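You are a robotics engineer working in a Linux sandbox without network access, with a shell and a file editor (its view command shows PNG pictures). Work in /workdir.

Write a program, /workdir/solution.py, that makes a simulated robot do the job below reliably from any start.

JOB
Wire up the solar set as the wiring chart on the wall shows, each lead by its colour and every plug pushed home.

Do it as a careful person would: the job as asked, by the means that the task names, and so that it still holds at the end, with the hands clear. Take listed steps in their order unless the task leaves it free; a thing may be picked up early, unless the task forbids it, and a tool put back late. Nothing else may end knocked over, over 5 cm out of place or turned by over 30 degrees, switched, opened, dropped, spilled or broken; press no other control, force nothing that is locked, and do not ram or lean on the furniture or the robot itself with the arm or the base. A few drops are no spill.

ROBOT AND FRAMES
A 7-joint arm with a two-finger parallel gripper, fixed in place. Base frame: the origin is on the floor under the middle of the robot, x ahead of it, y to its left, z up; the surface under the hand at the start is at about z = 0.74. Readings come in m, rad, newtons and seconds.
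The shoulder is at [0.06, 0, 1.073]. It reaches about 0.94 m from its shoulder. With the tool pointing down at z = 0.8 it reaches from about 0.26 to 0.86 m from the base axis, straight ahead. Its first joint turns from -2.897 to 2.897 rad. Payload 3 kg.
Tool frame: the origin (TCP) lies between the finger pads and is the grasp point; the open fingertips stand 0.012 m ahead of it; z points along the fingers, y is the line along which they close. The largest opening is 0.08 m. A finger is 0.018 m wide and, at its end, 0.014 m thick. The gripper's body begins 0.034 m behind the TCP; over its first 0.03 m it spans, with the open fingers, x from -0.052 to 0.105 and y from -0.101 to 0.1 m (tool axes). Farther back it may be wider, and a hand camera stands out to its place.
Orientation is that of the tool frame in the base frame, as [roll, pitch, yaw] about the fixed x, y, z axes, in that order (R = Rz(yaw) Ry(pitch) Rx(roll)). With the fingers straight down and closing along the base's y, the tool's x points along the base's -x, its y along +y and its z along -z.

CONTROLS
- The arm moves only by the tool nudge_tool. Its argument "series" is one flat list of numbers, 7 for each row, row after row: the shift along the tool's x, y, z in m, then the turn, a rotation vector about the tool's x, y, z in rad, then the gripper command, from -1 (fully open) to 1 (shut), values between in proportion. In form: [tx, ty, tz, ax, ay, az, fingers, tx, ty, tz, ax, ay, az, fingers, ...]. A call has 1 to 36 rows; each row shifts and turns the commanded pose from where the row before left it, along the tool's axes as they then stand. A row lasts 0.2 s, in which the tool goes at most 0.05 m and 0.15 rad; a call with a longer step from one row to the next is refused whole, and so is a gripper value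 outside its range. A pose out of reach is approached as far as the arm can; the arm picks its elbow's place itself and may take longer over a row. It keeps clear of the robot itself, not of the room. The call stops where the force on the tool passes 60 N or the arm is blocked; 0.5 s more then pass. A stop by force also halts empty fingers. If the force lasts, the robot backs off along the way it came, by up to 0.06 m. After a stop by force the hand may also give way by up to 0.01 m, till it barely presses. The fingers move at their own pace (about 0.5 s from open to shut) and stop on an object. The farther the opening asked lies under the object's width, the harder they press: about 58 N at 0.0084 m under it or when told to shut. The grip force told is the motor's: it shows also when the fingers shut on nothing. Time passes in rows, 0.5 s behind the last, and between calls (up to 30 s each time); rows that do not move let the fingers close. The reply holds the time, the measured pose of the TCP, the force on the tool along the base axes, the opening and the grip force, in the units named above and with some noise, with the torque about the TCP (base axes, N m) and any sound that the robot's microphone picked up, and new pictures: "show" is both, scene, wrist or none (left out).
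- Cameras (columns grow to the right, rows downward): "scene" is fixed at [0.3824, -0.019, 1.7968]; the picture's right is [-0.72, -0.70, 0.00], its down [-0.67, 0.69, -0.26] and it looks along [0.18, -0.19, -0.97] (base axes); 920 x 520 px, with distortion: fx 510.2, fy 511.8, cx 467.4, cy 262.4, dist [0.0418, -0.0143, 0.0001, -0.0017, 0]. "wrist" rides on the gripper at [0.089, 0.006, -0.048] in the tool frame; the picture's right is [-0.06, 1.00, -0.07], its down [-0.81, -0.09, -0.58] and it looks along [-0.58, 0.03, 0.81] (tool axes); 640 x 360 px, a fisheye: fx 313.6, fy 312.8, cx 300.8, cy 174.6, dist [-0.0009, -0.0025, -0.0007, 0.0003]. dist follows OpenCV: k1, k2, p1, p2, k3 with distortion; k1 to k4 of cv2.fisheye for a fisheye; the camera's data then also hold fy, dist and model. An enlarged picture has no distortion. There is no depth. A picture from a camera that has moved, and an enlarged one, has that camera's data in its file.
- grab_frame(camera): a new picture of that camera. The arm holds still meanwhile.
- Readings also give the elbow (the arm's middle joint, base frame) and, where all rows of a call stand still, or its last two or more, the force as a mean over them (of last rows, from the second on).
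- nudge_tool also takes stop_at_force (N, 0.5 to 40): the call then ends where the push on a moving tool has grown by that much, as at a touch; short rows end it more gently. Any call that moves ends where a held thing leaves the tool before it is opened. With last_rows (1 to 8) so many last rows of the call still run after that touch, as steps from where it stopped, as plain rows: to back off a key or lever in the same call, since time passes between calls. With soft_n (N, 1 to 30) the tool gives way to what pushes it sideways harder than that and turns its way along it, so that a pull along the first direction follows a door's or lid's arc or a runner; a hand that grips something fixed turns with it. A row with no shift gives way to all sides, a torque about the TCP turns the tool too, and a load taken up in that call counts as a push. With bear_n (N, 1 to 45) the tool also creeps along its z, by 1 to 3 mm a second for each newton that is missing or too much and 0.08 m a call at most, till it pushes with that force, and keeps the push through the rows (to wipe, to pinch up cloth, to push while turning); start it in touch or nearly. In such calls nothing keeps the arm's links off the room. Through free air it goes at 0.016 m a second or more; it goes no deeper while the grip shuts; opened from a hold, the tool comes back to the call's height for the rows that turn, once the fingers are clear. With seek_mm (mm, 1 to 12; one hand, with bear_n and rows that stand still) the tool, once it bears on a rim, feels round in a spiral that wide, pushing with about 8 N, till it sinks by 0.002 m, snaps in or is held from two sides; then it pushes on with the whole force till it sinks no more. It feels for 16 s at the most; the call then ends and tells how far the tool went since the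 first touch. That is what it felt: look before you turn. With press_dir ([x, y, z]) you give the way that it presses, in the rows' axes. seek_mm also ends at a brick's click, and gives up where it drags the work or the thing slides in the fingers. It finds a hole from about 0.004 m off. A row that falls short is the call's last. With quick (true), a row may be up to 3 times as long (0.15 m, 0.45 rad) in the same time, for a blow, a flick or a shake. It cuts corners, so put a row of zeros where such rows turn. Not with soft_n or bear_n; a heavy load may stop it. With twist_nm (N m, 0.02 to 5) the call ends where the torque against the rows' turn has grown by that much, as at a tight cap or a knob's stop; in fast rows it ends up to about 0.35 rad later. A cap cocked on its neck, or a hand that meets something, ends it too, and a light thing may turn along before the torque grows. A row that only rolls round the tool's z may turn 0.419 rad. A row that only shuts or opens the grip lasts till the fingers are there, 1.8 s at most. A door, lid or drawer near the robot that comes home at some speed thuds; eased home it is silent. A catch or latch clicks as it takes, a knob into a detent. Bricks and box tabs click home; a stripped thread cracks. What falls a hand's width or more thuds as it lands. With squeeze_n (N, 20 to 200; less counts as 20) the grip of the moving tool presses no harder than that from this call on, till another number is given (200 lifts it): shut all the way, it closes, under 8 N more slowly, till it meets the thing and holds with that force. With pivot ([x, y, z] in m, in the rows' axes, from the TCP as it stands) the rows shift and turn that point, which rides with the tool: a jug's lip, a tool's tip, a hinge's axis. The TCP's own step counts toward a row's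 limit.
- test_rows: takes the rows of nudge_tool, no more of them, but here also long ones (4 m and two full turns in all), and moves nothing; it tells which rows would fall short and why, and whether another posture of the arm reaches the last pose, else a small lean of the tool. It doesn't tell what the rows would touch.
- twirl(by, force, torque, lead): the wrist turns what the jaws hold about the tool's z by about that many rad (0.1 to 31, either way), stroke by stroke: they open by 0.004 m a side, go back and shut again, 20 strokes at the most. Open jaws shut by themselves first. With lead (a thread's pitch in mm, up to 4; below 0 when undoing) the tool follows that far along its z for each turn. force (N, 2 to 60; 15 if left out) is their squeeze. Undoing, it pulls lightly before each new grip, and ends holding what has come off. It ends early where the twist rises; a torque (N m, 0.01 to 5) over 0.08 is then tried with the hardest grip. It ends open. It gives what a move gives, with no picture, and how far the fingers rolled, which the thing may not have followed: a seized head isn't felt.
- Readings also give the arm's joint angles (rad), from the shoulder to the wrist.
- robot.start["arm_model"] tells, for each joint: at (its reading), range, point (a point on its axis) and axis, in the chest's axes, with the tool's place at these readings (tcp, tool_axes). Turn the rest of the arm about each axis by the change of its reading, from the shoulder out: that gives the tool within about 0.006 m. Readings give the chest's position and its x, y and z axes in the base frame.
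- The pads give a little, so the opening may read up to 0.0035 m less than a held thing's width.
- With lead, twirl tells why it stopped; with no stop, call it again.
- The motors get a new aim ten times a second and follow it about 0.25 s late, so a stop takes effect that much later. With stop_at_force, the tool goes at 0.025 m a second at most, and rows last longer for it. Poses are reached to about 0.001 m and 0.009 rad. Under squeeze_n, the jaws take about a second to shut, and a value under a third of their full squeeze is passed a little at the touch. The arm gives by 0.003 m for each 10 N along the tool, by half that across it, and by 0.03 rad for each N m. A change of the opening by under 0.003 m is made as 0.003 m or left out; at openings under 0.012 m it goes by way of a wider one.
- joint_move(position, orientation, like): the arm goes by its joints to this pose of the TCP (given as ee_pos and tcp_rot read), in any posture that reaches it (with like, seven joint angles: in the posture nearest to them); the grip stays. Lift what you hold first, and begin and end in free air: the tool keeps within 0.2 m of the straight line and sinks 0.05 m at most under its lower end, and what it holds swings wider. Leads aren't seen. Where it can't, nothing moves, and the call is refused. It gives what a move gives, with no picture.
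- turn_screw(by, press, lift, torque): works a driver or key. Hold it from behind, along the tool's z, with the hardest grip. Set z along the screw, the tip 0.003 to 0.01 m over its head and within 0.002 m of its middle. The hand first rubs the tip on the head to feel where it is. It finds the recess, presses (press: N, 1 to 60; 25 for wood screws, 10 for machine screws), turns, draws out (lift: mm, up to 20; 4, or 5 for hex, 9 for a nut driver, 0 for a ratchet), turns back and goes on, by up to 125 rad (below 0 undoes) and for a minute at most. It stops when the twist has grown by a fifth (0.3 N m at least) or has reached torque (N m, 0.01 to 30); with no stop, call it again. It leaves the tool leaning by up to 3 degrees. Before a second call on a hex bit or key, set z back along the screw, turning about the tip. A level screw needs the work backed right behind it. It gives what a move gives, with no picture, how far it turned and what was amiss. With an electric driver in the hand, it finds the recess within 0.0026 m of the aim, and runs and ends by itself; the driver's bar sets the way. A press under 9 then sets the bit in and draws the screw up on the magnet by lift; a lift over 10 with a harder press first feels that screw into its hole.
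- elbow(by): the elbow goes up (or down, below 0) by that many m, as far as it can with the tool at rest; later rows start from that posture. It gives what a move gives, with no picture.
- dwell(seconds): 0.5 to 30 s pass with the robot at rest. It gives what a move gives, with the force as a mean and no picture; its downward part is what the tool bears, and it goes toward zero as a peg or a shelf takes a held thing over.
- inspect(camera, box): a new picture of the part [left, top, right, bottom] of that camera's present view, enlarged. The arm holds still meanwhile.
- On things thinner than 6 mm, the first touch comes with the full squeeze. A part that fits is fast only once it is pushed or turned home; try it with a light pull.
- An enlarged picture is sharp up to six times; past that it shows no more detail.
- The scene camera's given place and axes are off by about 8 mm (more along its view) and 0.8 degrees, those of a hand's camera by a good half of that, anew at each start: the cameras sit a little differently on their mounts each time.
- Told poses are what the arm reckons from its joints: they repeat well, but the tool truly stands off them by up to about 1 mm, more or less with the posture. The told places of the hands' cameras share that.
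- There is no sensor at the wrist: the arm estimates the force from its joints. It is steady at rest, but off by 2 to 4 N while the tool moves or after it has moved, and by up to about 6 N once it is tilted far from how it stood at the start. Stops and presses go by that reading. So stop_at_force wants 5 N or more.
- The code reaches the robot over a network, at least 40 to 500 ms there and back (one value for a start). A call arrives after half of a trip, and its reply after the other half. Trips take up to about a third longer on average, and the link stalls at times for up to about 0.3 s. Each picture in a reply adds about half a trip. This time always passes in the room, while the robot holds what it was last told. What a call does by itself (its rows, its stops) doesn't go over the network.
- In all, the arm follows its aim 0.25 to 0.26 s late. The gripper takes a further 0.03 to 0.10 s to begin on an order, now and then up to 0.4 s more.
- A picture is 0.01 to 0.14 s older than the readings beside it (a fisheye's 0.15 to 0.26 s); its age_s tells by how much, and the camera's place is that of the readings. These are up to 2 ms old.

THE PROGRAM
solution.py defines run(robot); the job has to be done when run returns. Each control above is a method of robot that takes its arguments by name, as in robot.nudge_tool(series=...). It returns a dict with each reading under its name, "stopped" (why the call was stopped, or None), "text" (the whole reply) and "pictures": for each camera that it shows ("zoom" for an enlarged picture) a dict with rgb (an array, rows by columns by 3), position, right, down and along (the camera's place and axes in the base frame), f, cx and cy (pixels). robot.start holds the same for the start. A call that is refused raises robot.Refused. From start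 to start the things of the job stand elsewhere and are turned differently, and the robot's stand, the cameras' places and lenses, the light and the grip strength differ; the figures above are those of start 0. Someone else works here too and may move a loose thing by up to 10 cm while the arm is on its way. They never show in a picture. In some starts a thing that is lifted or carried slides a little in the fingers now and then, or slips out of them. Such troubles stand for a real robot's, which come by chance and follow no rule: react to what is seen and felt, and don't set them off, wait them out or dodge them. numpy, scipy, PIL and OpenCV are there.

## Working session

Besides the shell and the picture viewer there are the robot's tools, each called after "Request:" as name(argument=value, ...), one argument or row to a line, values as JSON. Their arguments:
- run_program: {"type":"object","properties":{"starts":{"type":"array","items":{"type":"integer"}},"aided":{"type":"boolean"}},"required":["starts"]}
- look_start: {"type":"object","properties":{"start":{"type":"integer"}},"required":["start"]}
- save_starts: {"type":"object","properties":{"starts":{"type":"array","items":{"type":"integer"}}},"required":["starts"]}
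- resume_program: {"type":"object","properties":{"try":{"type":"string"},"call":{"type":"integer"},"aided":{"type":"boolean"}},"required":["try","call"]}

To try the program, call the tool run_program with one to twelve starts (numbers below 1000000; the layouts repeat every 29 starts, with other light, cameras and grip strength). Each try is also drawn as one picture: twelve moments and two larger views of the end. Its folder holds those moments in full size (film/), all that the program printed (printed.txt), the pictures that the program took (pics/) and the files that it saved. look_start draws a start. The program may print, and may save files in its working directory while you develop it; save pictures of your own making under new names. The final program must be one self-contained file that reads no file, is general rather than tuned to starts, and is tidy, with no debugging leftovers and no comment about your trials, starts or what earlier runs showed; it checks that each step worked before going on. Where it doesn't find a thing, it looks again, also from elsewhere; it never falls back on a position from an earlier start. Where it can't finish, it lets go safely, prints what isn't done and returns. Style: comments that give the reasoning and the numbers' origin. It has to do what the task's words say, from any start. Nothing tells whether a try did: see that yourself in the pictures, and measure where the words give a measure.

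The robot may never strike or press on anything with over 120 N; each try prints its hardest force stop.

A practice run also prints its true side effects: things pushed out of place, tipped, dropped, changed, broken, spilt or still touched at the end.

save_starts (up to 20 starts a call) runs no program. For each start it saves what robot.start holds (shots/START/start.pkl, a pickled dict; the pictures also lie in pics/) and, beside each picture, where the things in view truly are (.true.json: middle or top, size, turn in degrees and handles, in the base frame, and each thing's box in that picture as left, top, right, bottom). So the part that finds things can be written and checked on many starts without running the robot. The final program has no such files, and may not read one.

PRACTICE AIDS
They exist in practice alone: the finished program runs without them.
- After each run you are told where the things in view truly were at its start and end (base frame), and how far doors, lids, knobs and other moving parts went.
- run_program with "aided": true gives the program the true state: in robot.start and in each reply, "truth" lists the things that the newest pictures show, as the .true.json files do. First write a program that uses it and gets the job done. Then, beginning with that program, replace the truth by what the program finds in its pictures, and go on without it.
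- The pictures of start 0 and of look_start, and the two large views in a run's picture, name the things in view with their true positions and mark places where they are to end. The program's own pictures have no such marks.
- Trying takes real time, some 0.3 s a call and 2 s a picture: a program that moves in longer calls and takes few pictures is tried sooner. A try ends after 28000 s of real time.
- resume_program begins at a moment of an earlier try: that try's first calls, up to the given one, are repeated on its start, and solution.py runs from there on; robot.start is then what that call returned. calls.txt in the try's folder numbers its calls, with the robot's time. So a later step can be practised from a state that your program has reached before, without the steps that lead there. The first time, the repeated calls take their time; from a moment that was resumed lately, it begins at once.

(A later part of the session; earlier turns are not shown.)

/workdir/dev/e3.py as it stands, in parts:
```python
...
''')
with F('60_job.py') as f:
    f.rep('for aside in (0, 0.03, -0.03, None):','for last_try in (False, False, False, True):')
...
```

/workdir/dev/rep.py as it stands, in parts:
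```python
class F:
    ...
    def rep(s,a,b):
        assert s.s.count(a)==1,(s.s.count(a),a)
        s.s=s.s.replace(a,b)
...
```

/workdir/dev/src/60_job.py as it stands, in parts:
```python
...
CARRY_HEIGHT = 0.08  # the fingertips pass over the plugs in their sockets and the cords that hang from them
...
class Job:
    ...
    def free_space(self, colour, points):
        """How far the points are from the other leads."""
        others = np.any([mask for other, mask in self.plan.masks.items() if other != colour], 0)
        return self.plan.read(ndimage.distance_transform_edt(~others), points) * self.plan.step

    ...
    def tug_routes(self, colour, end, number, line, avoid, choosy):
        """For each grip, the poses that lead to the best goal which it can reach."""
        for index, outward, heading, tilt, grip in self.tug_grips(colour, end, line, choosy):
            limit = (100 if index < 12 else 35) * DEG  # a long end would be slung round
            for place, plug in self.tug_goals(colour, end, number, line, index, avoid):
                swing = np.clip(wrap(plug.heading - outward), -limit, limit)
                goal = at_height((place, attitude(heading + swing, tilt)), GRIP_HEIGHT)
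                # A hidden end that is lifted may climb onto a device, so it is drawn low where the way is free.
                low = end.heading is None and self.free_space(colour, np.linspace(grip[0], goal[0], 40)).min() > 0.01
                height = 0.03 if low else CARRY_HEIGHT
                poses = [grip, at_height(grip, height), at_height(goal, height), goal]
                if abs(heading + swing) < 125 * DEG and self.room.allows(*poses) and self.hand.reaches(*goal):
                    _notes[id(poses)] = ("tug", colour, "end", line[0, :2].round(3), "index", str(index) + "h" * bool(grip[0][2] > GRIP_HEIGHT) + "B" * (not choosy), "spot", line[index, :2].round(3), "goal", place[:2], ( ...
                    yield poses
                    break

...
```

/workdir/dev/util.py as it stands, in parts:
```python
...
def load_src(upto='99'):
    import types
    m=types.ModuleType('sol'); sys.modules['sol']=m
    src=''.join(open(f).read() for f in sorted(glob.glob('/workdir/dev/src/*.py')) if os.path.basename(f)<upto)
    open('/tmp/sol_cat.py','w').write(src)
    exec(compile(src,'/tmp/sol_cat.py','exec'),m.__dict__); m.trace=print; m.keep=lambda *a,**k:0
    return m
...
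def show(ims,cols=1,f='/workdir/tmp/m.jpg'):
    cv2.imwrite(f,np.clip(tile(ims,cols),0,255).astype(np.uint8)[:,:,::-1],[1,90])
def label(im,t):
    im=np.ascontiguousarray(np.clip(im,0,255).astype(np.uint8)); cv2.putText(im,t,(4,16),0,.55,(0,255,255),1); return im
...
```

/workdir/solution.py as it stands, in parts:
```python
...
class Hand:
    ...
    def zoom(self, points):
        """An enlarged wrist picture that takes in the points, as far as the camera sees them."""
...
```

Request:
run_program(
  starts=[1161,1164,1166,1177,1178,1185,1188,1162,1163,1165,1167,1169],
)

```text
start 1161: the program ran to its end; ended at 1061 s after 572 calls; force stops 0; side effects: none; picture: runs/042_start1161/film.png
truly, at the start (base frame, m): yellow lead middle [0.025, 0.399, 0.745]; yellow plug middle [-0.161, 0.476, 0.75], turned 2.0 degrees; yellow plug middle [0.173, 0.545, 0.75], turned 30.0 degrees; red lead middle [0.387, 0.449, 0.746]; red plug middle [0.552, 0.568, 0.75], turned -1.0 degrees; red plug middle [0.227, 0.576, 0.75], turned -2.0 degrees; white lead middle [0.373, 0.408, 0.748]; white plug middle [0.291, 0.515, 0.75], turned 0.0 degrees; white plug middle [0.484, 0.465, 0.75], turned -18.0 degrees; green lead middle [-0.002, 0.472, 0.746]; green plug middle [0.124, 0.494, 0.75], turned -26.0 degrees; green plug middle [-0.079, 0.597, 0.75], turned -3.0 degrees
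truly, at the end (base frame, m): yellow lead middle [0.016, 0.486, 0.757]; yellow plug middle [-0.115, 0.612, 0.784], turned 1.0 degrees; yellow plug middle [0.147, 0.619, 0.784], turned 2.0 degrees; red lead middle [0.409, 0.496, 0.757]; red plug middle [0.545, 0.628, 0.784], turned 1.0 degrees; red plug middle [0.283, 0.622, 0.784], turned 1.0 degrees; white lead middle [0.118, 0.532, 0.77]; white plug middle [0.04, 0.617, 0.784], turned 1.0 degrees; white plug middle [0.192, 0.62, 0.784], turned 2.0 degrees; green lead middle [0.315, 0.535, 0.77]; green plug middle [0.39, 0.625, 0.784], turned 1.0 degrees; green plug middle [0.238, 0.621, 0.784], turned 2.0 degrees
All eight plugs are home.

start 1164: the program ran to its end; ended at 1142 s after 643 calls; force stops 0; side effects: none; picture: runs/042_start1164/film.png
truly, at the start (base frame, m): yellow lead middle [0.409, -0.023, 0.72]; yellow plug middle [0.49, 0.154, 0.752], turned -79.0 degrees; yellow plug middle [0.551, -0.158, 0.752], turned -80.0 degrees; red lead middle [0.498, -0.465, 0.739]; red plug middle [0.621, -0.568, 0.752], turned -49.0 degrees; red plug middle [0.597, -0.267, 0.752], turned -55.0 degrees; white lead middle [0.445, -0.304, 0.742]; white plug middle [0.481, -0.212, 0.752], turned -88.0 degrees; white plug middle [0.561, -0.365, 0.752], turned -90.0 degrees; green lead middle [0.588, -0.003, 0.748]; green plug middle [0.684, -0.089, 0.751], turned -77.0 degrees; green plug middle [0.634, 0.131, 0.751], turned -59.0 degrees
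truly, at the end (base frame, m): yellow lead middle [0.551, 0.032, 0.761]; yellow plug middle [0.665, 0.171, 0.785], turned -84.0 degrees; yellow plug middle [0.694, -0.092, 0.785], turned -83.0 degrees; red lead middle [0.594, -0.355, 0.758]; red plug middle [0.736, -0.486, 0.785], turned -83.0 degrees; red plug middle [0.708, -0.223, 0.785], turned -83.0 degrees; white lead middle [0.606, -0.06, 0.788]; white plug middle [0.681, 0.016, 0.785], turned -82.0 degrees; white plug middle [0.698, -0.135, 0.785], turned -84.0 degrees; green lead middle [0.628, -0.26, 0.769]; green plug middle [0.719, -0.331, 0.785], turned -84.0 degrees; green plug middle [0.703, -0.179, 0.785], turned -84.0 degrees
All eight plugs are home.

start 1166: the program ran to its end; ended at 3273 s after 1727 calls; force stops 0; side effects: none; picture: runs/042_start1166/film.png
truly, at the start (base frame, m): 
truly, at the end (base frame, m): yellow lead middle [0.428, 0.404, 0.75]; yellow plug middle [0.423, 0.589, 0.774], turned -44.0 degrees; yellow plug middle [0.613, 0.401, 0.774], turned -44.0 degrees; red lead middle [0.769, 0.141, 0.753]; red plug middle [0.897, 0.131, 0.775], turned 135.0 degrees; red plug middle [0.704, 0.315, 0.774], turned -43.0 degrees; white lead middle [0.529, 0.364, 0.761]; white plug middle [0.533, 0.48, 0.775], turned -44.0 degrees; white plug middle [0.644, 0.373, 0.775], turned -44.0 degrees; green lead middle [0.668, 0.232, 0.763]; green plug middle [0.786, 0.238, 0.774], turned -43.0 degrees; green plug middle [0.674, 0.345, 0.775], turned -45.0 degrees
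All eight plugs are home.

start 1177: the program ran to its end; ended at 1235 s after 650 calls; force stops 0; side effects: none; picture: runs/042_start1177/film.png
truly, at the start (base frame, m): yellow lead middle [0.22, 0.482, 0.745]; yellow plug middle [0.265, 0.627, 0.749], turned -104.0 degrees; yellow plug middle [0.412, 0.356, 0.749], turned -88.0 degrees; red lead middle [0.505, 0.102, 0.742]; red plug middle [0.744, 0.071, 0.749], turned -65.0 degrees; red plug middle [0.454, 0.273, 0.749], turned -54.0 degrees; white lead middle [0.534, 0.216, 0.746]; white plug middle [0.588, 0.326, 0.749], turned -89.0 degrees; white plug middle [0.622, 0.157, 0.749], turned -43.0 degrees; green lead middle [0.38, 0.448, 0.746]; green plug middle [0.495, 0.43, 0.749], turned -31.0 degrees; green plug middle [0.368, 0.583, 0.749], turned -39.0 degrees
truly, at the end (base frame, m): yellow lead middle [0.33, 0.436, 0.755]; yellow plug middle [0.332, 0.619, 0.782], turned -46.0 degrees; yellow plug middle [0.517, 0.429, 0.781], turned -45.0 degrees; red lead middle [0.599, 0.236, 0.76]; red plug middle [0.794, 0.149, 0.782], turned -48.0 degrees; red plug middle [0.608, 0.338, 0.781], turned -48.0 degrees; white lead middle [0.43, 0.397, 0.768]; white plug middle [0.44, 0.509, 0.782], turned -46.0 degrees; white plug middle [0.548, 0.399, 0.782], turned -46.0 degrees; green lead middle [0.566, 0.259, 0.764]; green plug middle [0.685, 0.258, 0.781], turned -45.0 degrees; green plug middle [0.578, 0.369, 0.782], turned -47.0 degrees
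All eight plugs are home.

start 1178: the program ran to its end; ended at 1389 s after 705 calls; force stops 0; side effects: none; picture: runs/042_start1178/film.png
truly, at the start (base frame, m): yellow lead middle [0.636, 0.387, 0.744]; yellow plug middle [0.5, 0.447, 0.748], turned -42.0 degrees; yellow plug middle [0.816, 0.357, 0.748], turned 8.0 degrees; red lead middle [0.586, 0.034, 0.74]; red plug middle [0.755, -0.043, 0.748], turned -44.0 degrees; red plug middle [0.55, 0.285, 0.748], turned -16.0 degrees; white lead middle [0.569, 0.196, 0.745]; white plug middle [0.64, 0.314, 0.748], turned -74.0 degrees; white plug middle [0.655, 0.131, 0.748], turned -88.0 degrees; green lead middle [0.396, 0.351, 0.745]; green plug middle [0.499, 0.295, 0.748], turned -58.0 degrees; green plug middle [0.435, 0.482, 0.748], turned -56.0 degrees
truly, at the end (base frame, m): yellow lead middle [0.447, 0.458, 0.754]; yellow plug middle [0.428, 0.559, 0.78], turned -47.0 degrees; yellow plug middle [0.611, 0.365, 0.78], turned -47.0 degrees; red lead middle [0.693, 0.095, 0.755]; red plug middle [0.882, 0.08, 0.78], turned -47.0 degrees; red plug middle [0.699, 0.273, 0.78], turned -47.0 degrees; white lead middle [0.539, 0.321, 0.765]; white plug middle [0.534, 0.446, 0.78], turned -47.0 degrees; white plug middle [0.64, 0.334, 0.78], turned -46.0 degrees; green lead middle [0.659, 0.189, 0.767]; green plug middle [0.775, 0.192, 0.78], turned -46.0 degrees; green plug middle [0.668, 0.303, 0.781], turned -48.0 degrees
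All eight plugs are home.

start 1185: the program ran to its end; ended at 960 s after 647 calls; force stops 0; side effects: none; picture: runs/042_start1185/film.png
truly, at the start (base frame, m): yellow lead middle [0.264, 0.591, 0.741]; yellow plug middle [0.018, 0.735, 0.745], turned 56.0 degrees; yellow plug middle [0.529, 0.578, 0.745], turned -43.0 degrees; red lead middle [0.537, 0.111, 0.741]; red plug middle [0.744, 0.11, 0.745], turned -28.0 degrees; red plug middle [0.429, 0.31, 0.745], turned -36.0 degrees; white lead middle [0.538, 0.133, 0.741]; white plug middle [0.52, 0.23, 0.745], turned -55.0 degrees; white plug middle [0.664, 0.158, 0.745], turned -28.0 degrees; green lead middle [0.275, 0.32, 0.741]; green plug middle [0.412, 0.317, 0.745], turned -50.0 degrees; green plug middle [0.264, 0.421, 0.745], turned -74.0 degrees
truly, at the end (base frame, m): yellow lead middle [0.259, 0.464, 0.754]; yellow plug middle [0.264, 0.645, 0.78], turned -42.0 degrees; yellow plug middle [0.461, 0.473, 0.779], turned -41.0 degrees; red lead middle [0.575, 0.195, 0.752]; red plug middle [0.759, 0.209, 0.78], turned -41.0 degrees; red plug middle [0.563, 0.381, 0.779], turned -42.0 degrees; white lead middle [0.377, 0.431, 0.766]; white plug middle [0.381, 0.544, 0.78], turned -42.0 degrees; white plug middle [0.495, 0.443, 0.78], turned -41.0 degrees; green lead middle [0.53, 0.293, 0.764]; green plug middle [0.643, 0.31, 0.78], turned -41.0 degrees; green plug middle [0.529, 0.412, 0.78], turned -42.0 degrees
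All eight plugs are home.

start 1188: the program ran to its end; ended at 1383 s after 877 calls; force stops 0; side effects: none; picture: runs/042_start1188/film.png
truly, at the start (base frame, m): yellow lead middle [0.322, 0.414, 0.74]; yellow plug middle [0.304, 0.601, 0.744], turned -61.0 degrees; yellow plug middle [0.525, 0.362, 0.744], turned -49.0 degrees; red lead middle [0.698, 0.253, 0.742]; red plug middle [0.847, 0.122, 0.744], turned -61.0 degrees; red plug middle [0.802, 0.43, 0.744], turned -81.0 degrees; white lead middle [0.63, 0.19, 0.74]; white plug middle [0.691, 0.311, 0.744], turned -80.0 degrees; white plug middle [0.718, 0.119, 0.744], turned -68.0 degrees; green lead middle [0.371, 0.411, 0.74]; green plug middle [0.493, 0.438, 0.744], turned -25.0 degrees; green plug middle [0.297, 0.532, 0.744], turned -4.0 degrees
truly, at the end (base frame, m): yellow lead middle [0.373, 0.447, 0.75]; yellow plug middle [0.366, 0.634, 0.774], turned -45.0 degrees; yellow plug middle [0.555, 0.443, 0.774], turned -44.0 degrees; red lead middle [0.63, 0.185, 0.753]; red plug middle [0.833, 0.168, 0.775], turned -45.0 degrees; red plug middle [0.642, 0.357, 0.775], turned -45.0 degrees; white lead middle [0.474, 0.406, 0.762]; white plug middle [0.474, 0.523, 0.775], turned -45.0 degrees; white plug middle [0.584, 0.414, 0.775], turned -44.0 degrees; green lead middle [0.612, 0.268, 0.763]; green plug middle [0.723, 0.277, 0.774], turned -45.0 degrees; green plug middle [0.612, 0.386, 0.775], turned -46.0 degrees
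All eight plugs are home.

start 1162: the program ran to its end; ended at 900 s after 571 calls; force stops 0; side effects: none; picture: runs/042_start1162/film.png
truly, at the start (base frame, m): yellow lead middle [0.407, 0.409, 0.743]; yellow plug middle [0.235, 0.608, 0.747], turned 29.0 degrees; yellow plug middle [0.532, 0.412, 0.747], turned 28.0 degrees; red lead middle [0.623, 0.179, 0.743]; red plug middle [0.804, 0.109, 0.747], turned -75.0 degrees; red plug middle [0.673, 0.36, 0.747], turned -66.0 degrees; white lead middle [0.62, 0.158, 0.746]; white plug middle [0.587, 0.26, 0.747], turned -41.0 degrees; white plug middle [0.751, 0.189, 0.747], turned -45.0 degrees; green lead middle [0.43, 0.48, 0.744]; green plug middle [0.545, 0.479, 0.747], turned -35.0 degrees; green plug middle [0.409, 0.613, 0.747], turned -24.0 degrees
truly, at the end (base frame, m): yellow lead middle [0.435, 0.486, 0.754]; yellow plug middle [0.443, 0.67, 0.778], turned -49.0 degrees; yellow plug middle [0.619, 0.467, 0.778], turned -48.0 degrees; red lead middle [0.694, 0.194, 0.753]; red plug middle [0.878, 0.174, 0.778], turned -49.0 degrees; red plug middle [0.699, 0.375, 0.777], turned -49.0 degrees; white lead middle [0.532, 0.437, 0.765]; white plug middle [0.543, 0.552, 0.778], turned -49.0 degrees; white plug middle [0.646, 0.436, 0.778], turned -49.0 degrees; green lead middle [0.659, 0.292, 0.766]; green plug middle [0.775, 0.289, 0.778], turned -48.0 degrees; green plug middle [0.673, 0.406, 0.778], turned -49.0 degrees
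All eight plugs are home.

start 1163: the program ran to its end; ended at 917 s after 498 calls; force stops 0; side effects: none; picture: runs/042_start1163/film.png
truly, at the start (base frame, m): yellow lead middle [0.365, 0.381, 0.75]; yellow plug middle [0.235, 0.611, 0.754], turned 6.0 degrees; yellow plug middle [0.535, 0.342, 0.754], turned 2.0 degrees; red lead middle [0.507, 0.294, 0.749]; red plug middle [0.715, 0.188, 0.754], turned -89.0 degrees; red plug middle [0.529, 0.492, 0.754], turned -61.0 degrees; white lead middle [0.687, 0.147, 0.751]; white plug middle [0.638, 0.244, 0.754], turned -22.0 degrees; white plug middle [0.753, 0.225, 0.754], turned 12.0 degrees; green lead middle [0.358, 0.512, 0.753]; green plug middle [0.457, 0.558, 0.754], turned -26.0 degrees; green plug middle [0.351, 0.616, 0.754], turned -59.0 degrees; camping cup middle [-0.04, 0.572, 0.784], turned -37.0 degrees; camping cup middle [0.007, 0.663, 0.784], turned -47.0 degrees
truly, at the end (base frame, m): yellow lead middle [0.349, 0.49, 0.761]; yellow plug middle [0.342, 0.674, 0.789], turned -43.0 degrees; yellow plug middle [0.536, 0.499, 0.789], turned -42.0 degrees; red lead middle [0.638, 0.232, 0.762]; red plug middle [0.828, 0.227, 0.789], turned -43.0 degrees; red plug middle [0.637, 0.405, 0.789], turned -44.0 degrees; white lead middle [0.454, 0.453, 0.774]; white plug middle [0.457, 0.569, 0.789], turned -42.0 degrees; white plug middle [0.57, 0.467, 0.789], turned -42.0 degrees; green lead middle [0.609, 0.312, 0.777]; green plug middle [0.715, 0.333, 0.789], turned -43.0 degrees; green plug middle [0.603, 0.436, 0.789], turned -43.0 degrees
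All eight plugs are home.

start 1165: the program ran to its end; ended at 1161 s after 705 calls; force stops 0; side effects: none; picture: runs/042_start1165/film.png
truly, at the start (base frame, m): yellow lead middle [0.52, 0.113, 0.747]; yellow plug middle [0.598, 0.286, 0.751], turned -89.0 degrees; yellow plug middle [0.668, -0.015, 0.751], turned -66.0 degrees; red lead middle [0.609, -0.225, 0.747]; red plug middle [0.721, -0.391, 0.751], turned -96.0 degrees; red plug middle [0.748, -0.078, 0.751], turned -86.0 degrees; white lead middle [0.668, -0.271, 0.748]; white plug middle [0.709, -0.144, 0.751], turned -62.0 degrees; white plug middle [0.774, -0.331, 0.751], turned -66.0 degrees; green lead middle [0.646, 0.147, 0.748]; green plug middle [0.685, 0.025, 0.751], turned -102.0 degrees; green plug middle [0.754, 0.234, 0.751], turned -95.0 degrees
truly, at the end (base frame, m): yellow lead middle [0.619, 0.127, 0.759]; yellow plug middle [0.731, 0.276, 0.784], turned -85.0 degrees; yellow plug middle [0.757, 0.013, 0.785], turned -84.0 degrees; red lead middle [0.661, -0.227, 0.76]; red plug middle [0.796, -0.38, 0.785], turned -86.0 degrees; red plug middle [0.769, -0.117, 0.785], turned -87.0 degrees; white lead middle [0.669, 0.018, 0.783]; white plug middle [0.746, 0.121, 0.785], turned -82.0 degrees; white plug middle [0.761, -0.03, 0.786], turned -84.0 degrees; green lead middle [0.687, -0.158, 0.77]; green plug middle [0.781, -0.226, 0.785], turned -84.0 degrees; green plug middle [0.765, -0.074, 0.785], turned -85.0 degrees
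All eight plugs are home.

start 1167: the program ran to its end; ended at 994 s after 581 calls; force stops 0; side effects: none; picture: runs/042_start1167/film.png
truly, at the start (base frame, m): 
truly, at the end (base frame, m): yellow lead middle [0.337, 0.457, 0.756]; yellow plug middle [0.304, 0.647, 0.782], turned -39.0 degrees; yellow plug middle [0.509, 0.477, 0.781], turned -39.0 degrees; red lead middle [0.623, 0.218, 0.756]; red plug middle [0.815, 0.229, 0.782], turned -39.0 degrees; red plug middle [0.608, 0.396, 0.781], turned -40.0 degrees; white lead middle [0.425, 0.439, 0.765]; white plug middle [0.424, 0.548, 0.781], turned -39.0 degrees; white plug middle [0.542, 0.45, 0.782], turned -39.0 degrees; green lead middle [0.58, 0.308, 0.768]; green plug middle [0.694, 0.326, 0.782], turned -39.0 degrees; green plug middle [0.575, 0.423, 0.782], turned -40.0 degrees
All eight plugs are home.

start 1169: the program ran to its end; ended at 854 s after 436 calls; force stops 0; side effects: none; picture: runs/042_start1169/film.png
truly, at the start (base frame, m): yellow lead middle [0.443, 0.303, 0.739]; yellow plug middle [0.465, 0.502, 0.744], turned -40.0 degrees; yellow plug middle [0.607, 0.307, 0.743], turned -11.0 degrees; red lead middle [0.619, 0.061, 0.738]; red plug middle [0.798, -0.063, 0.743], turned -79.0 degrees; red plug middle [0.668, 0.261, 0.743], turned -67.0 degrees; white lead middle [0.774, 0.011, 0.74]; white plug middle [0.735, 0.111, 0.743], turned 4.0 degrees; white plug middle [0.857, 0.074, 0.743], turned -32.0 degrees; green lead middle [0.426, 0.283, 0.739]; green plug middle [0.512, 0.263, 0.743], turned -43.0 degrees; green plug middle [0.501, 0.373, 0.743], turned -71.0 degrees
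truly, at the end (base frame, m): yellow lead middle [0.445, 0.406, 0.755]; yellow plug middle [0.479, 0.581, 0.777], turned -50.0 degrees; yellow plug middle [0.647, 0.378, 0.777], turned -50.0 degrees; red lead middle [0.712, 0.1, 0.751]; red plug middle [0.9, 0.073, 0.777], turned -50.0 degrees; red plug middle [0.732, 0.276, 0.777], turned -51.0 degrees; white lead middle [0.564, 0.347, 0.763]; white plug middle [0.577, 0.461, 0.777], turned -49.0 degrees; white plug middle [0.675, 0.344, 0.777], turned -50.0 degrees; green lead middle [0.682, 0.199, 0.763]; green plug middle [0.8, 0.192, 0.777], turned -50.0 degrees; green plug middle [0.704, 0.31, 0.777], turned -50.0 degrees
All eight plugs are home.
```

```bash
cd /workdir/dev; cp ../solution.py final_042.py; cat > ends.py <<'EOF'
from util import *
ims=[]
for d in sorted(glob.glob(f'../runs/{sys.argv[1]}_*')):
    m=globals().get('m') or load_src()
    fs=sorted(glob.glob(d+'/pics/*zoom.png'),key=lambda f:int(os.path.basename(f).split('_')[0]))[-3:]
    row=[cv2.imread(f)[::-1,::-1,::-1] for f in fs]
    ims.append(label(np.hstack([cv2.resize(i,(300,230),interpolation=cv2.INTER_AREA) for i in row]),d[-4:]))
show(ims,2)
EOF
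ls ../runs/042_start1166/pics | head -5; ls ../runs/042_start1166/pics | wc -l; python3 ends.py 042
```

```text
000_scene.json
000_scene.png
000_wrist.json
000_wrist.png
007_wrist.json
634
```

View /workdir/tmp/m.jpg

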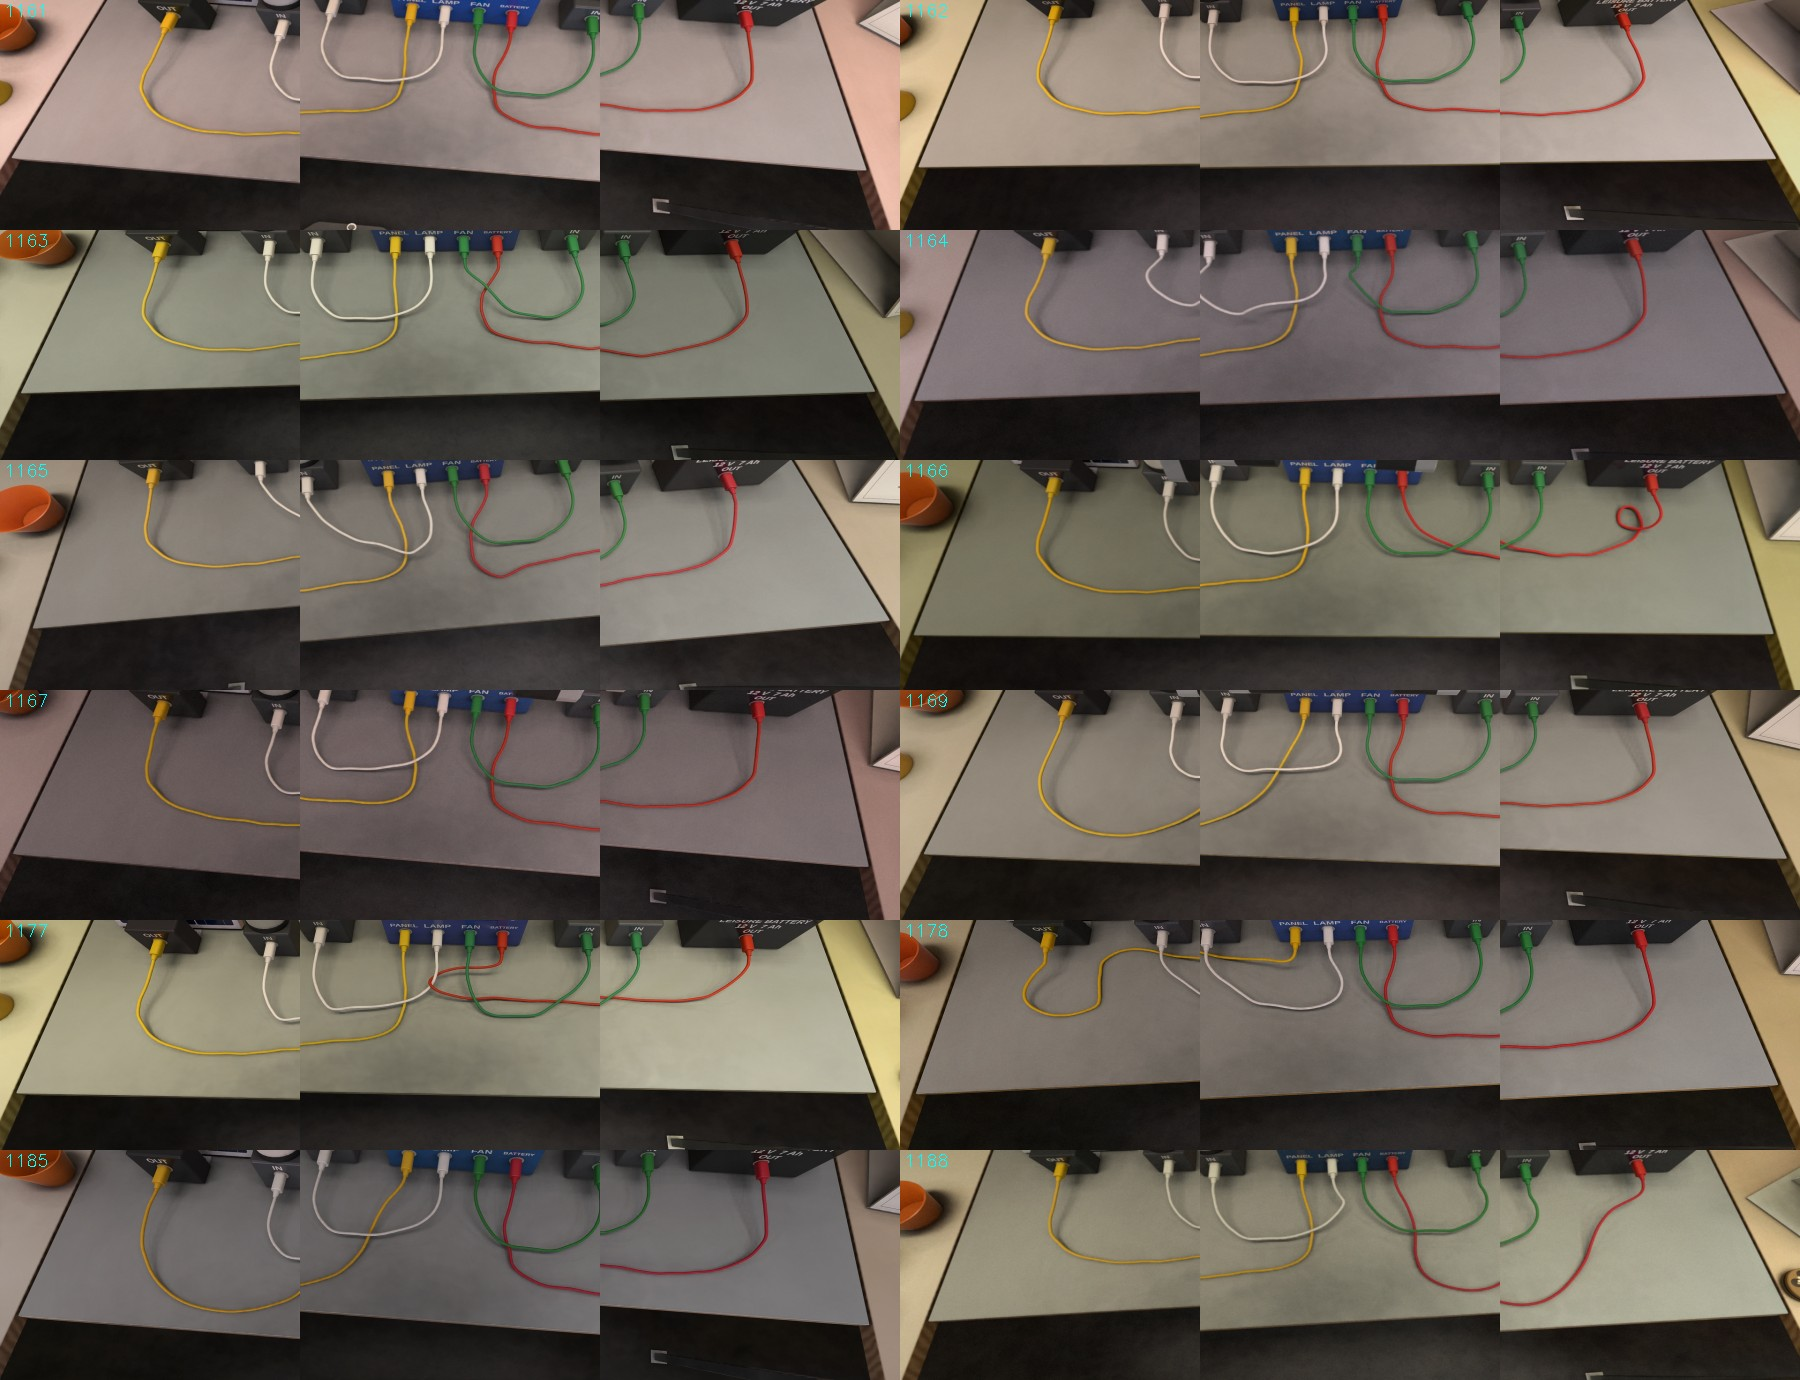

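```bash
cd /workdir/dev; cat > seq2.py <<'EOF'
from util import *
d='../runs/'+sys.argv[1]; part=int(sys.argv[2])
N={int(os.path.basename(f).split('_')[0]):f for f in glob.glob(d+'/pics/*zoom.png')}
T={int(l.split()[0]):float(l.split()[1]) for l in open(d+'/calls.txt')}
tr=[n for n in sorted(N) if n+1 in N and n+2 in N]
tr=[n for n,nx in zip(tr,tr[1:]+[10**9]) if nx-n>8]
print(len(tr))
show([label(cv2.resize(cv2.imread(N[n+part])[::-1,::-1,::-1],(236,180),interpolation=cv2.INTER_AREA),f'{n} {T[n]:.0f}s') for n in tr],8)
EOF
python3 seq2.py 042_start1166 2
```

```text
58Traceback (most recent call last):
  File "/workdir/dev/seq2.py", line 8, in <module>
    show([label(cv2.resize(cv2.imread(N[n+part])[::-1,::-1,::-1],(236,180),interpolation=cv2.INTER_AREA),f'{n} {T[n]:.0f}s') for n in tr],8)
                                                                                                                ~^^^
KeyError: 1758
```

View /workdir/tmp/m.jpg

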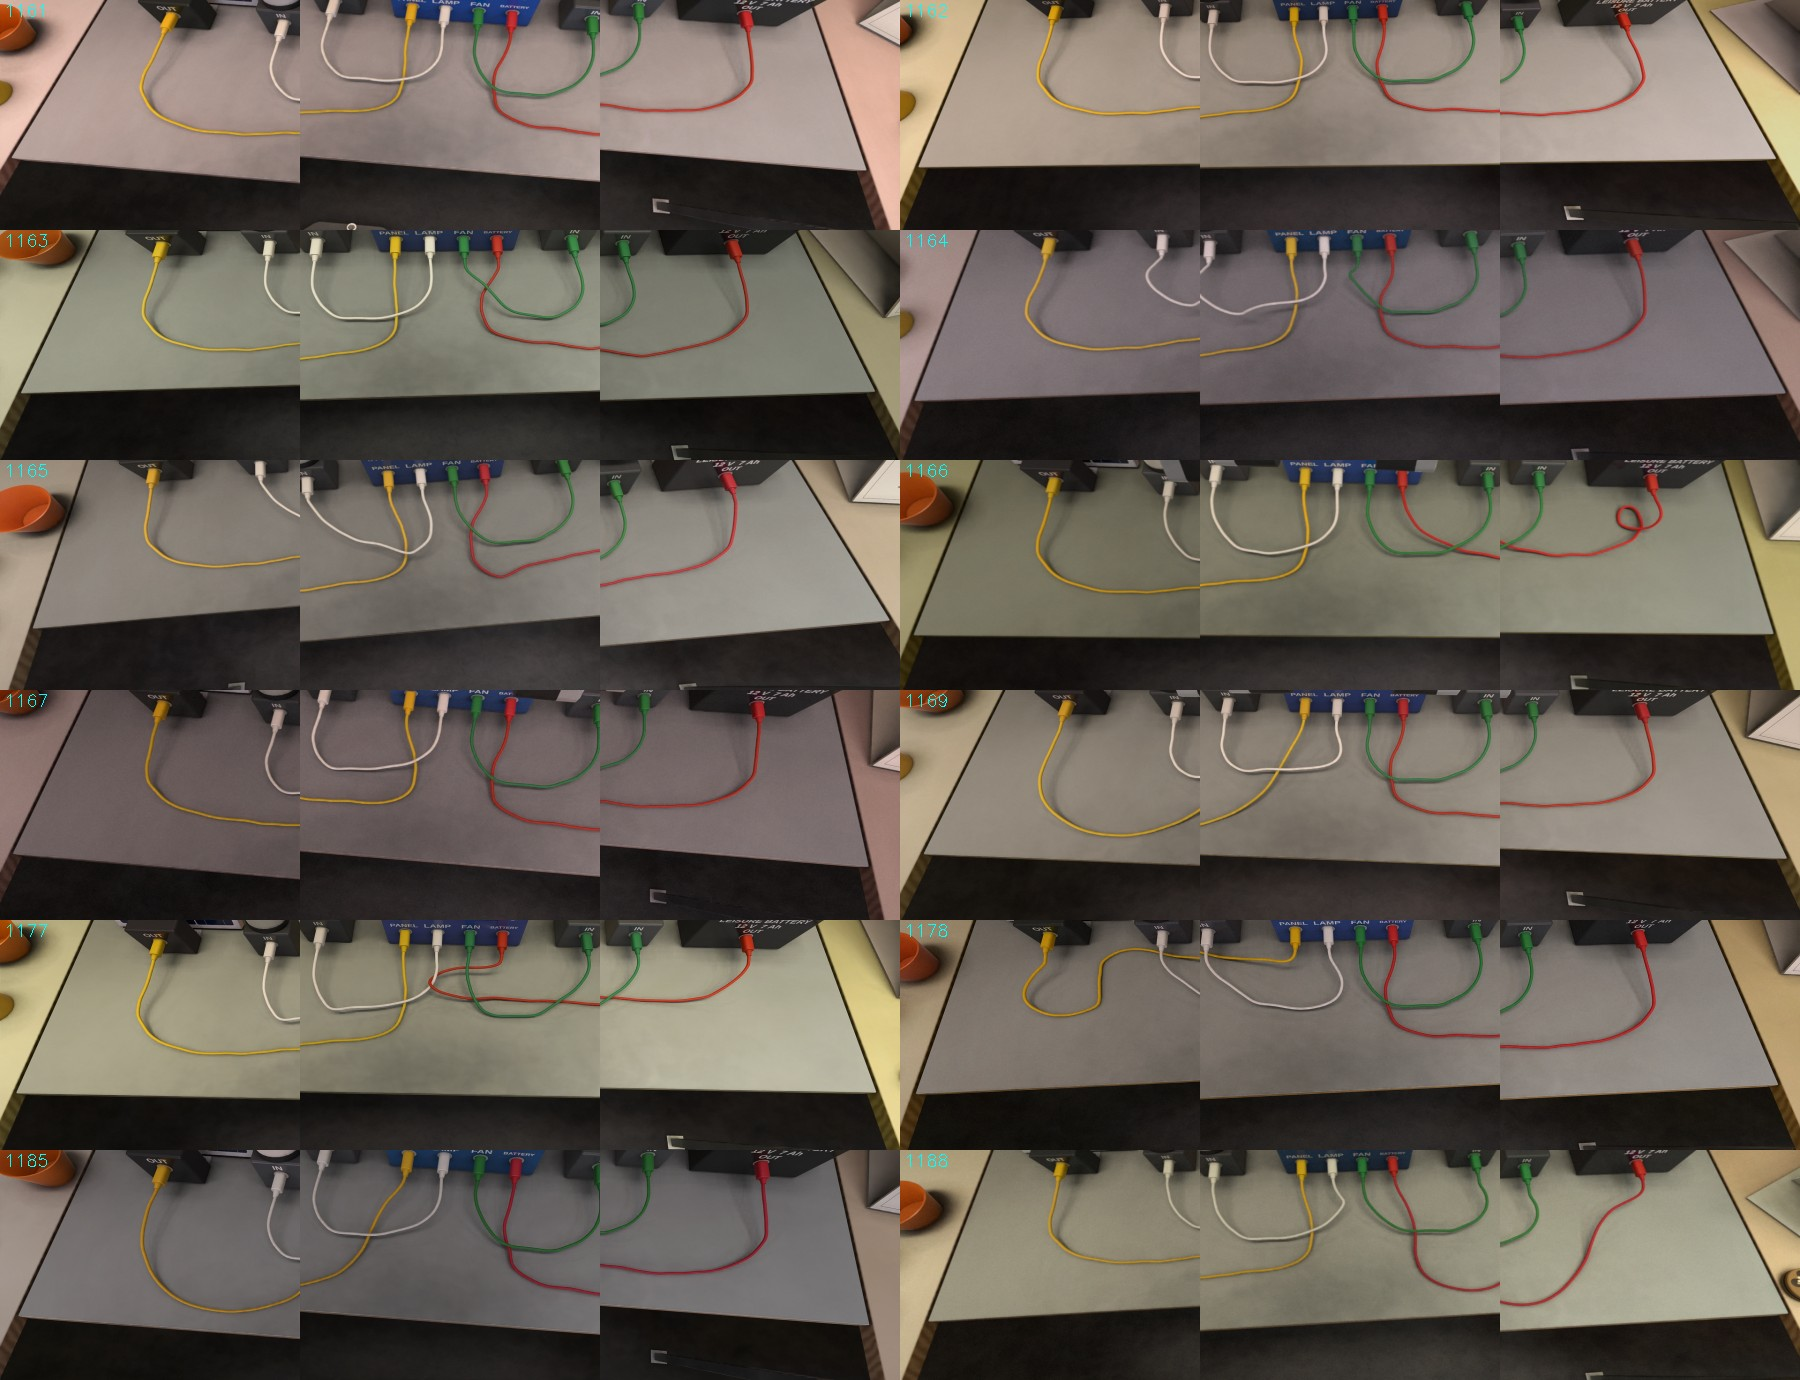

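```bash
cd /workdir/dev; sed -i "s/f'{n} {T\[n\]:.0f}s'/f'{n}'/" seq2.py; python3 seq2.py 042_start1166 2
```

```text
58
```

View /workdir/tmp/m.jpg

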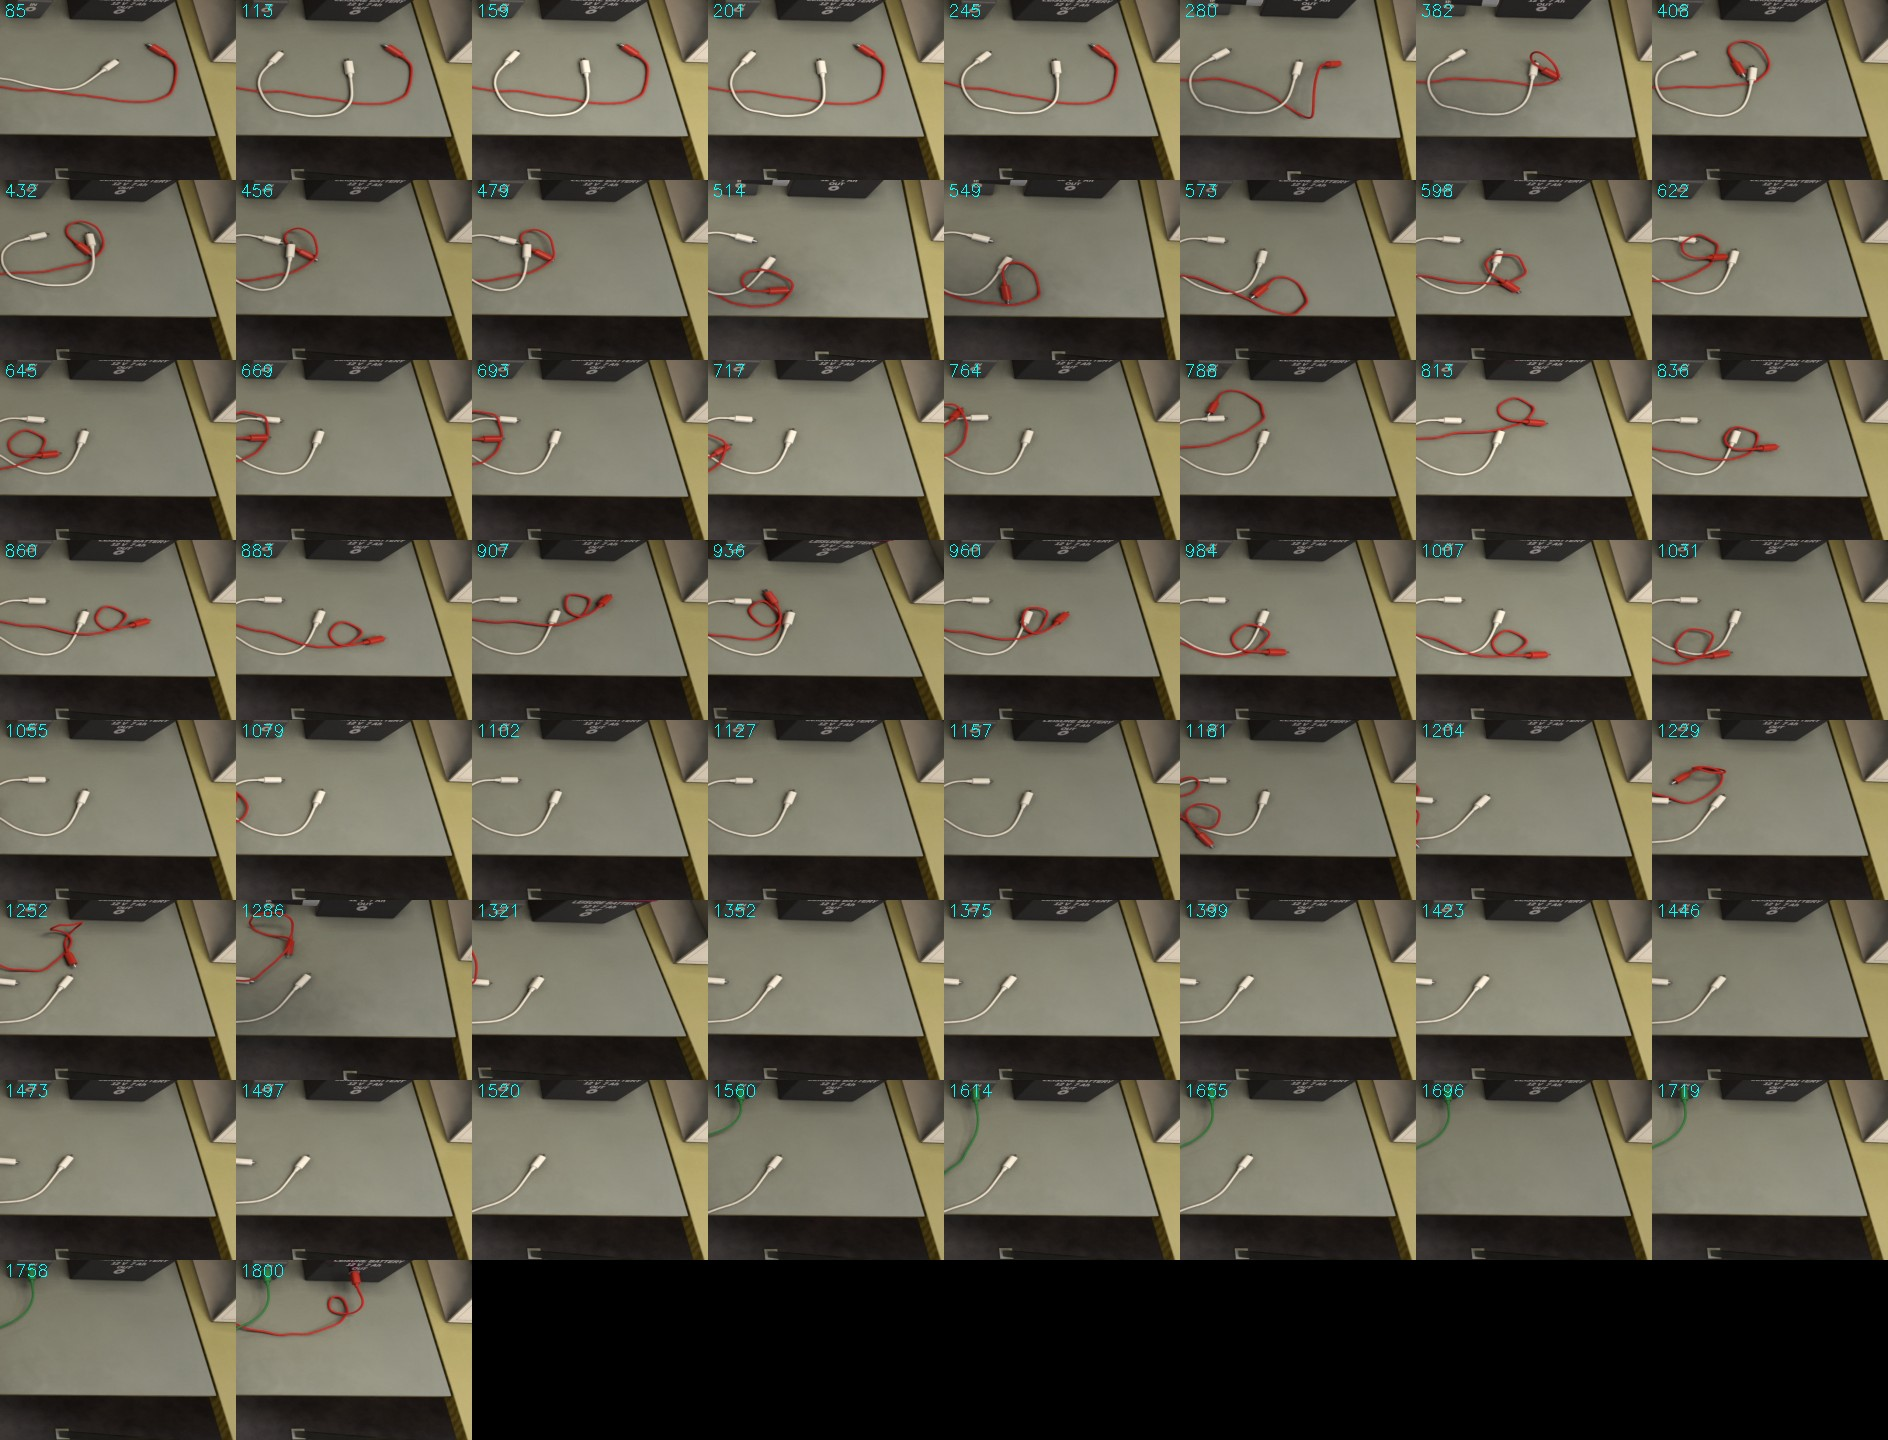

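```bash
cd /workdir/dev; cat > e.py <<'EOF'
from rep import F
with F('60_job.py') as f:
    f.rep('''                # A hidden end that is lifted may climb onto a device, so it is drawn low where the way is free.
                low = end.heading is None and self.free_space(colour, np.linspace(grip[0], goal[0], 40)).min() > 0.01
                height = 0.03 if low else CARRY_HEIGHT
''','''                # Lifted, a hidden end may climb onto a device, and a long one may fall over and twist
                # the lead. These are drawn low where the way is free.
                free = self.free_space(colour, np.linspace(grip[0], goal[0], 40)).min() > 0.01
                height = 0.03 if free and (end.heading is None or index >= 12) else CARRY_HEIGHT
''')
EOF
python3 e.py; sh build.sh
```

```text
1437 ../solution.py
```

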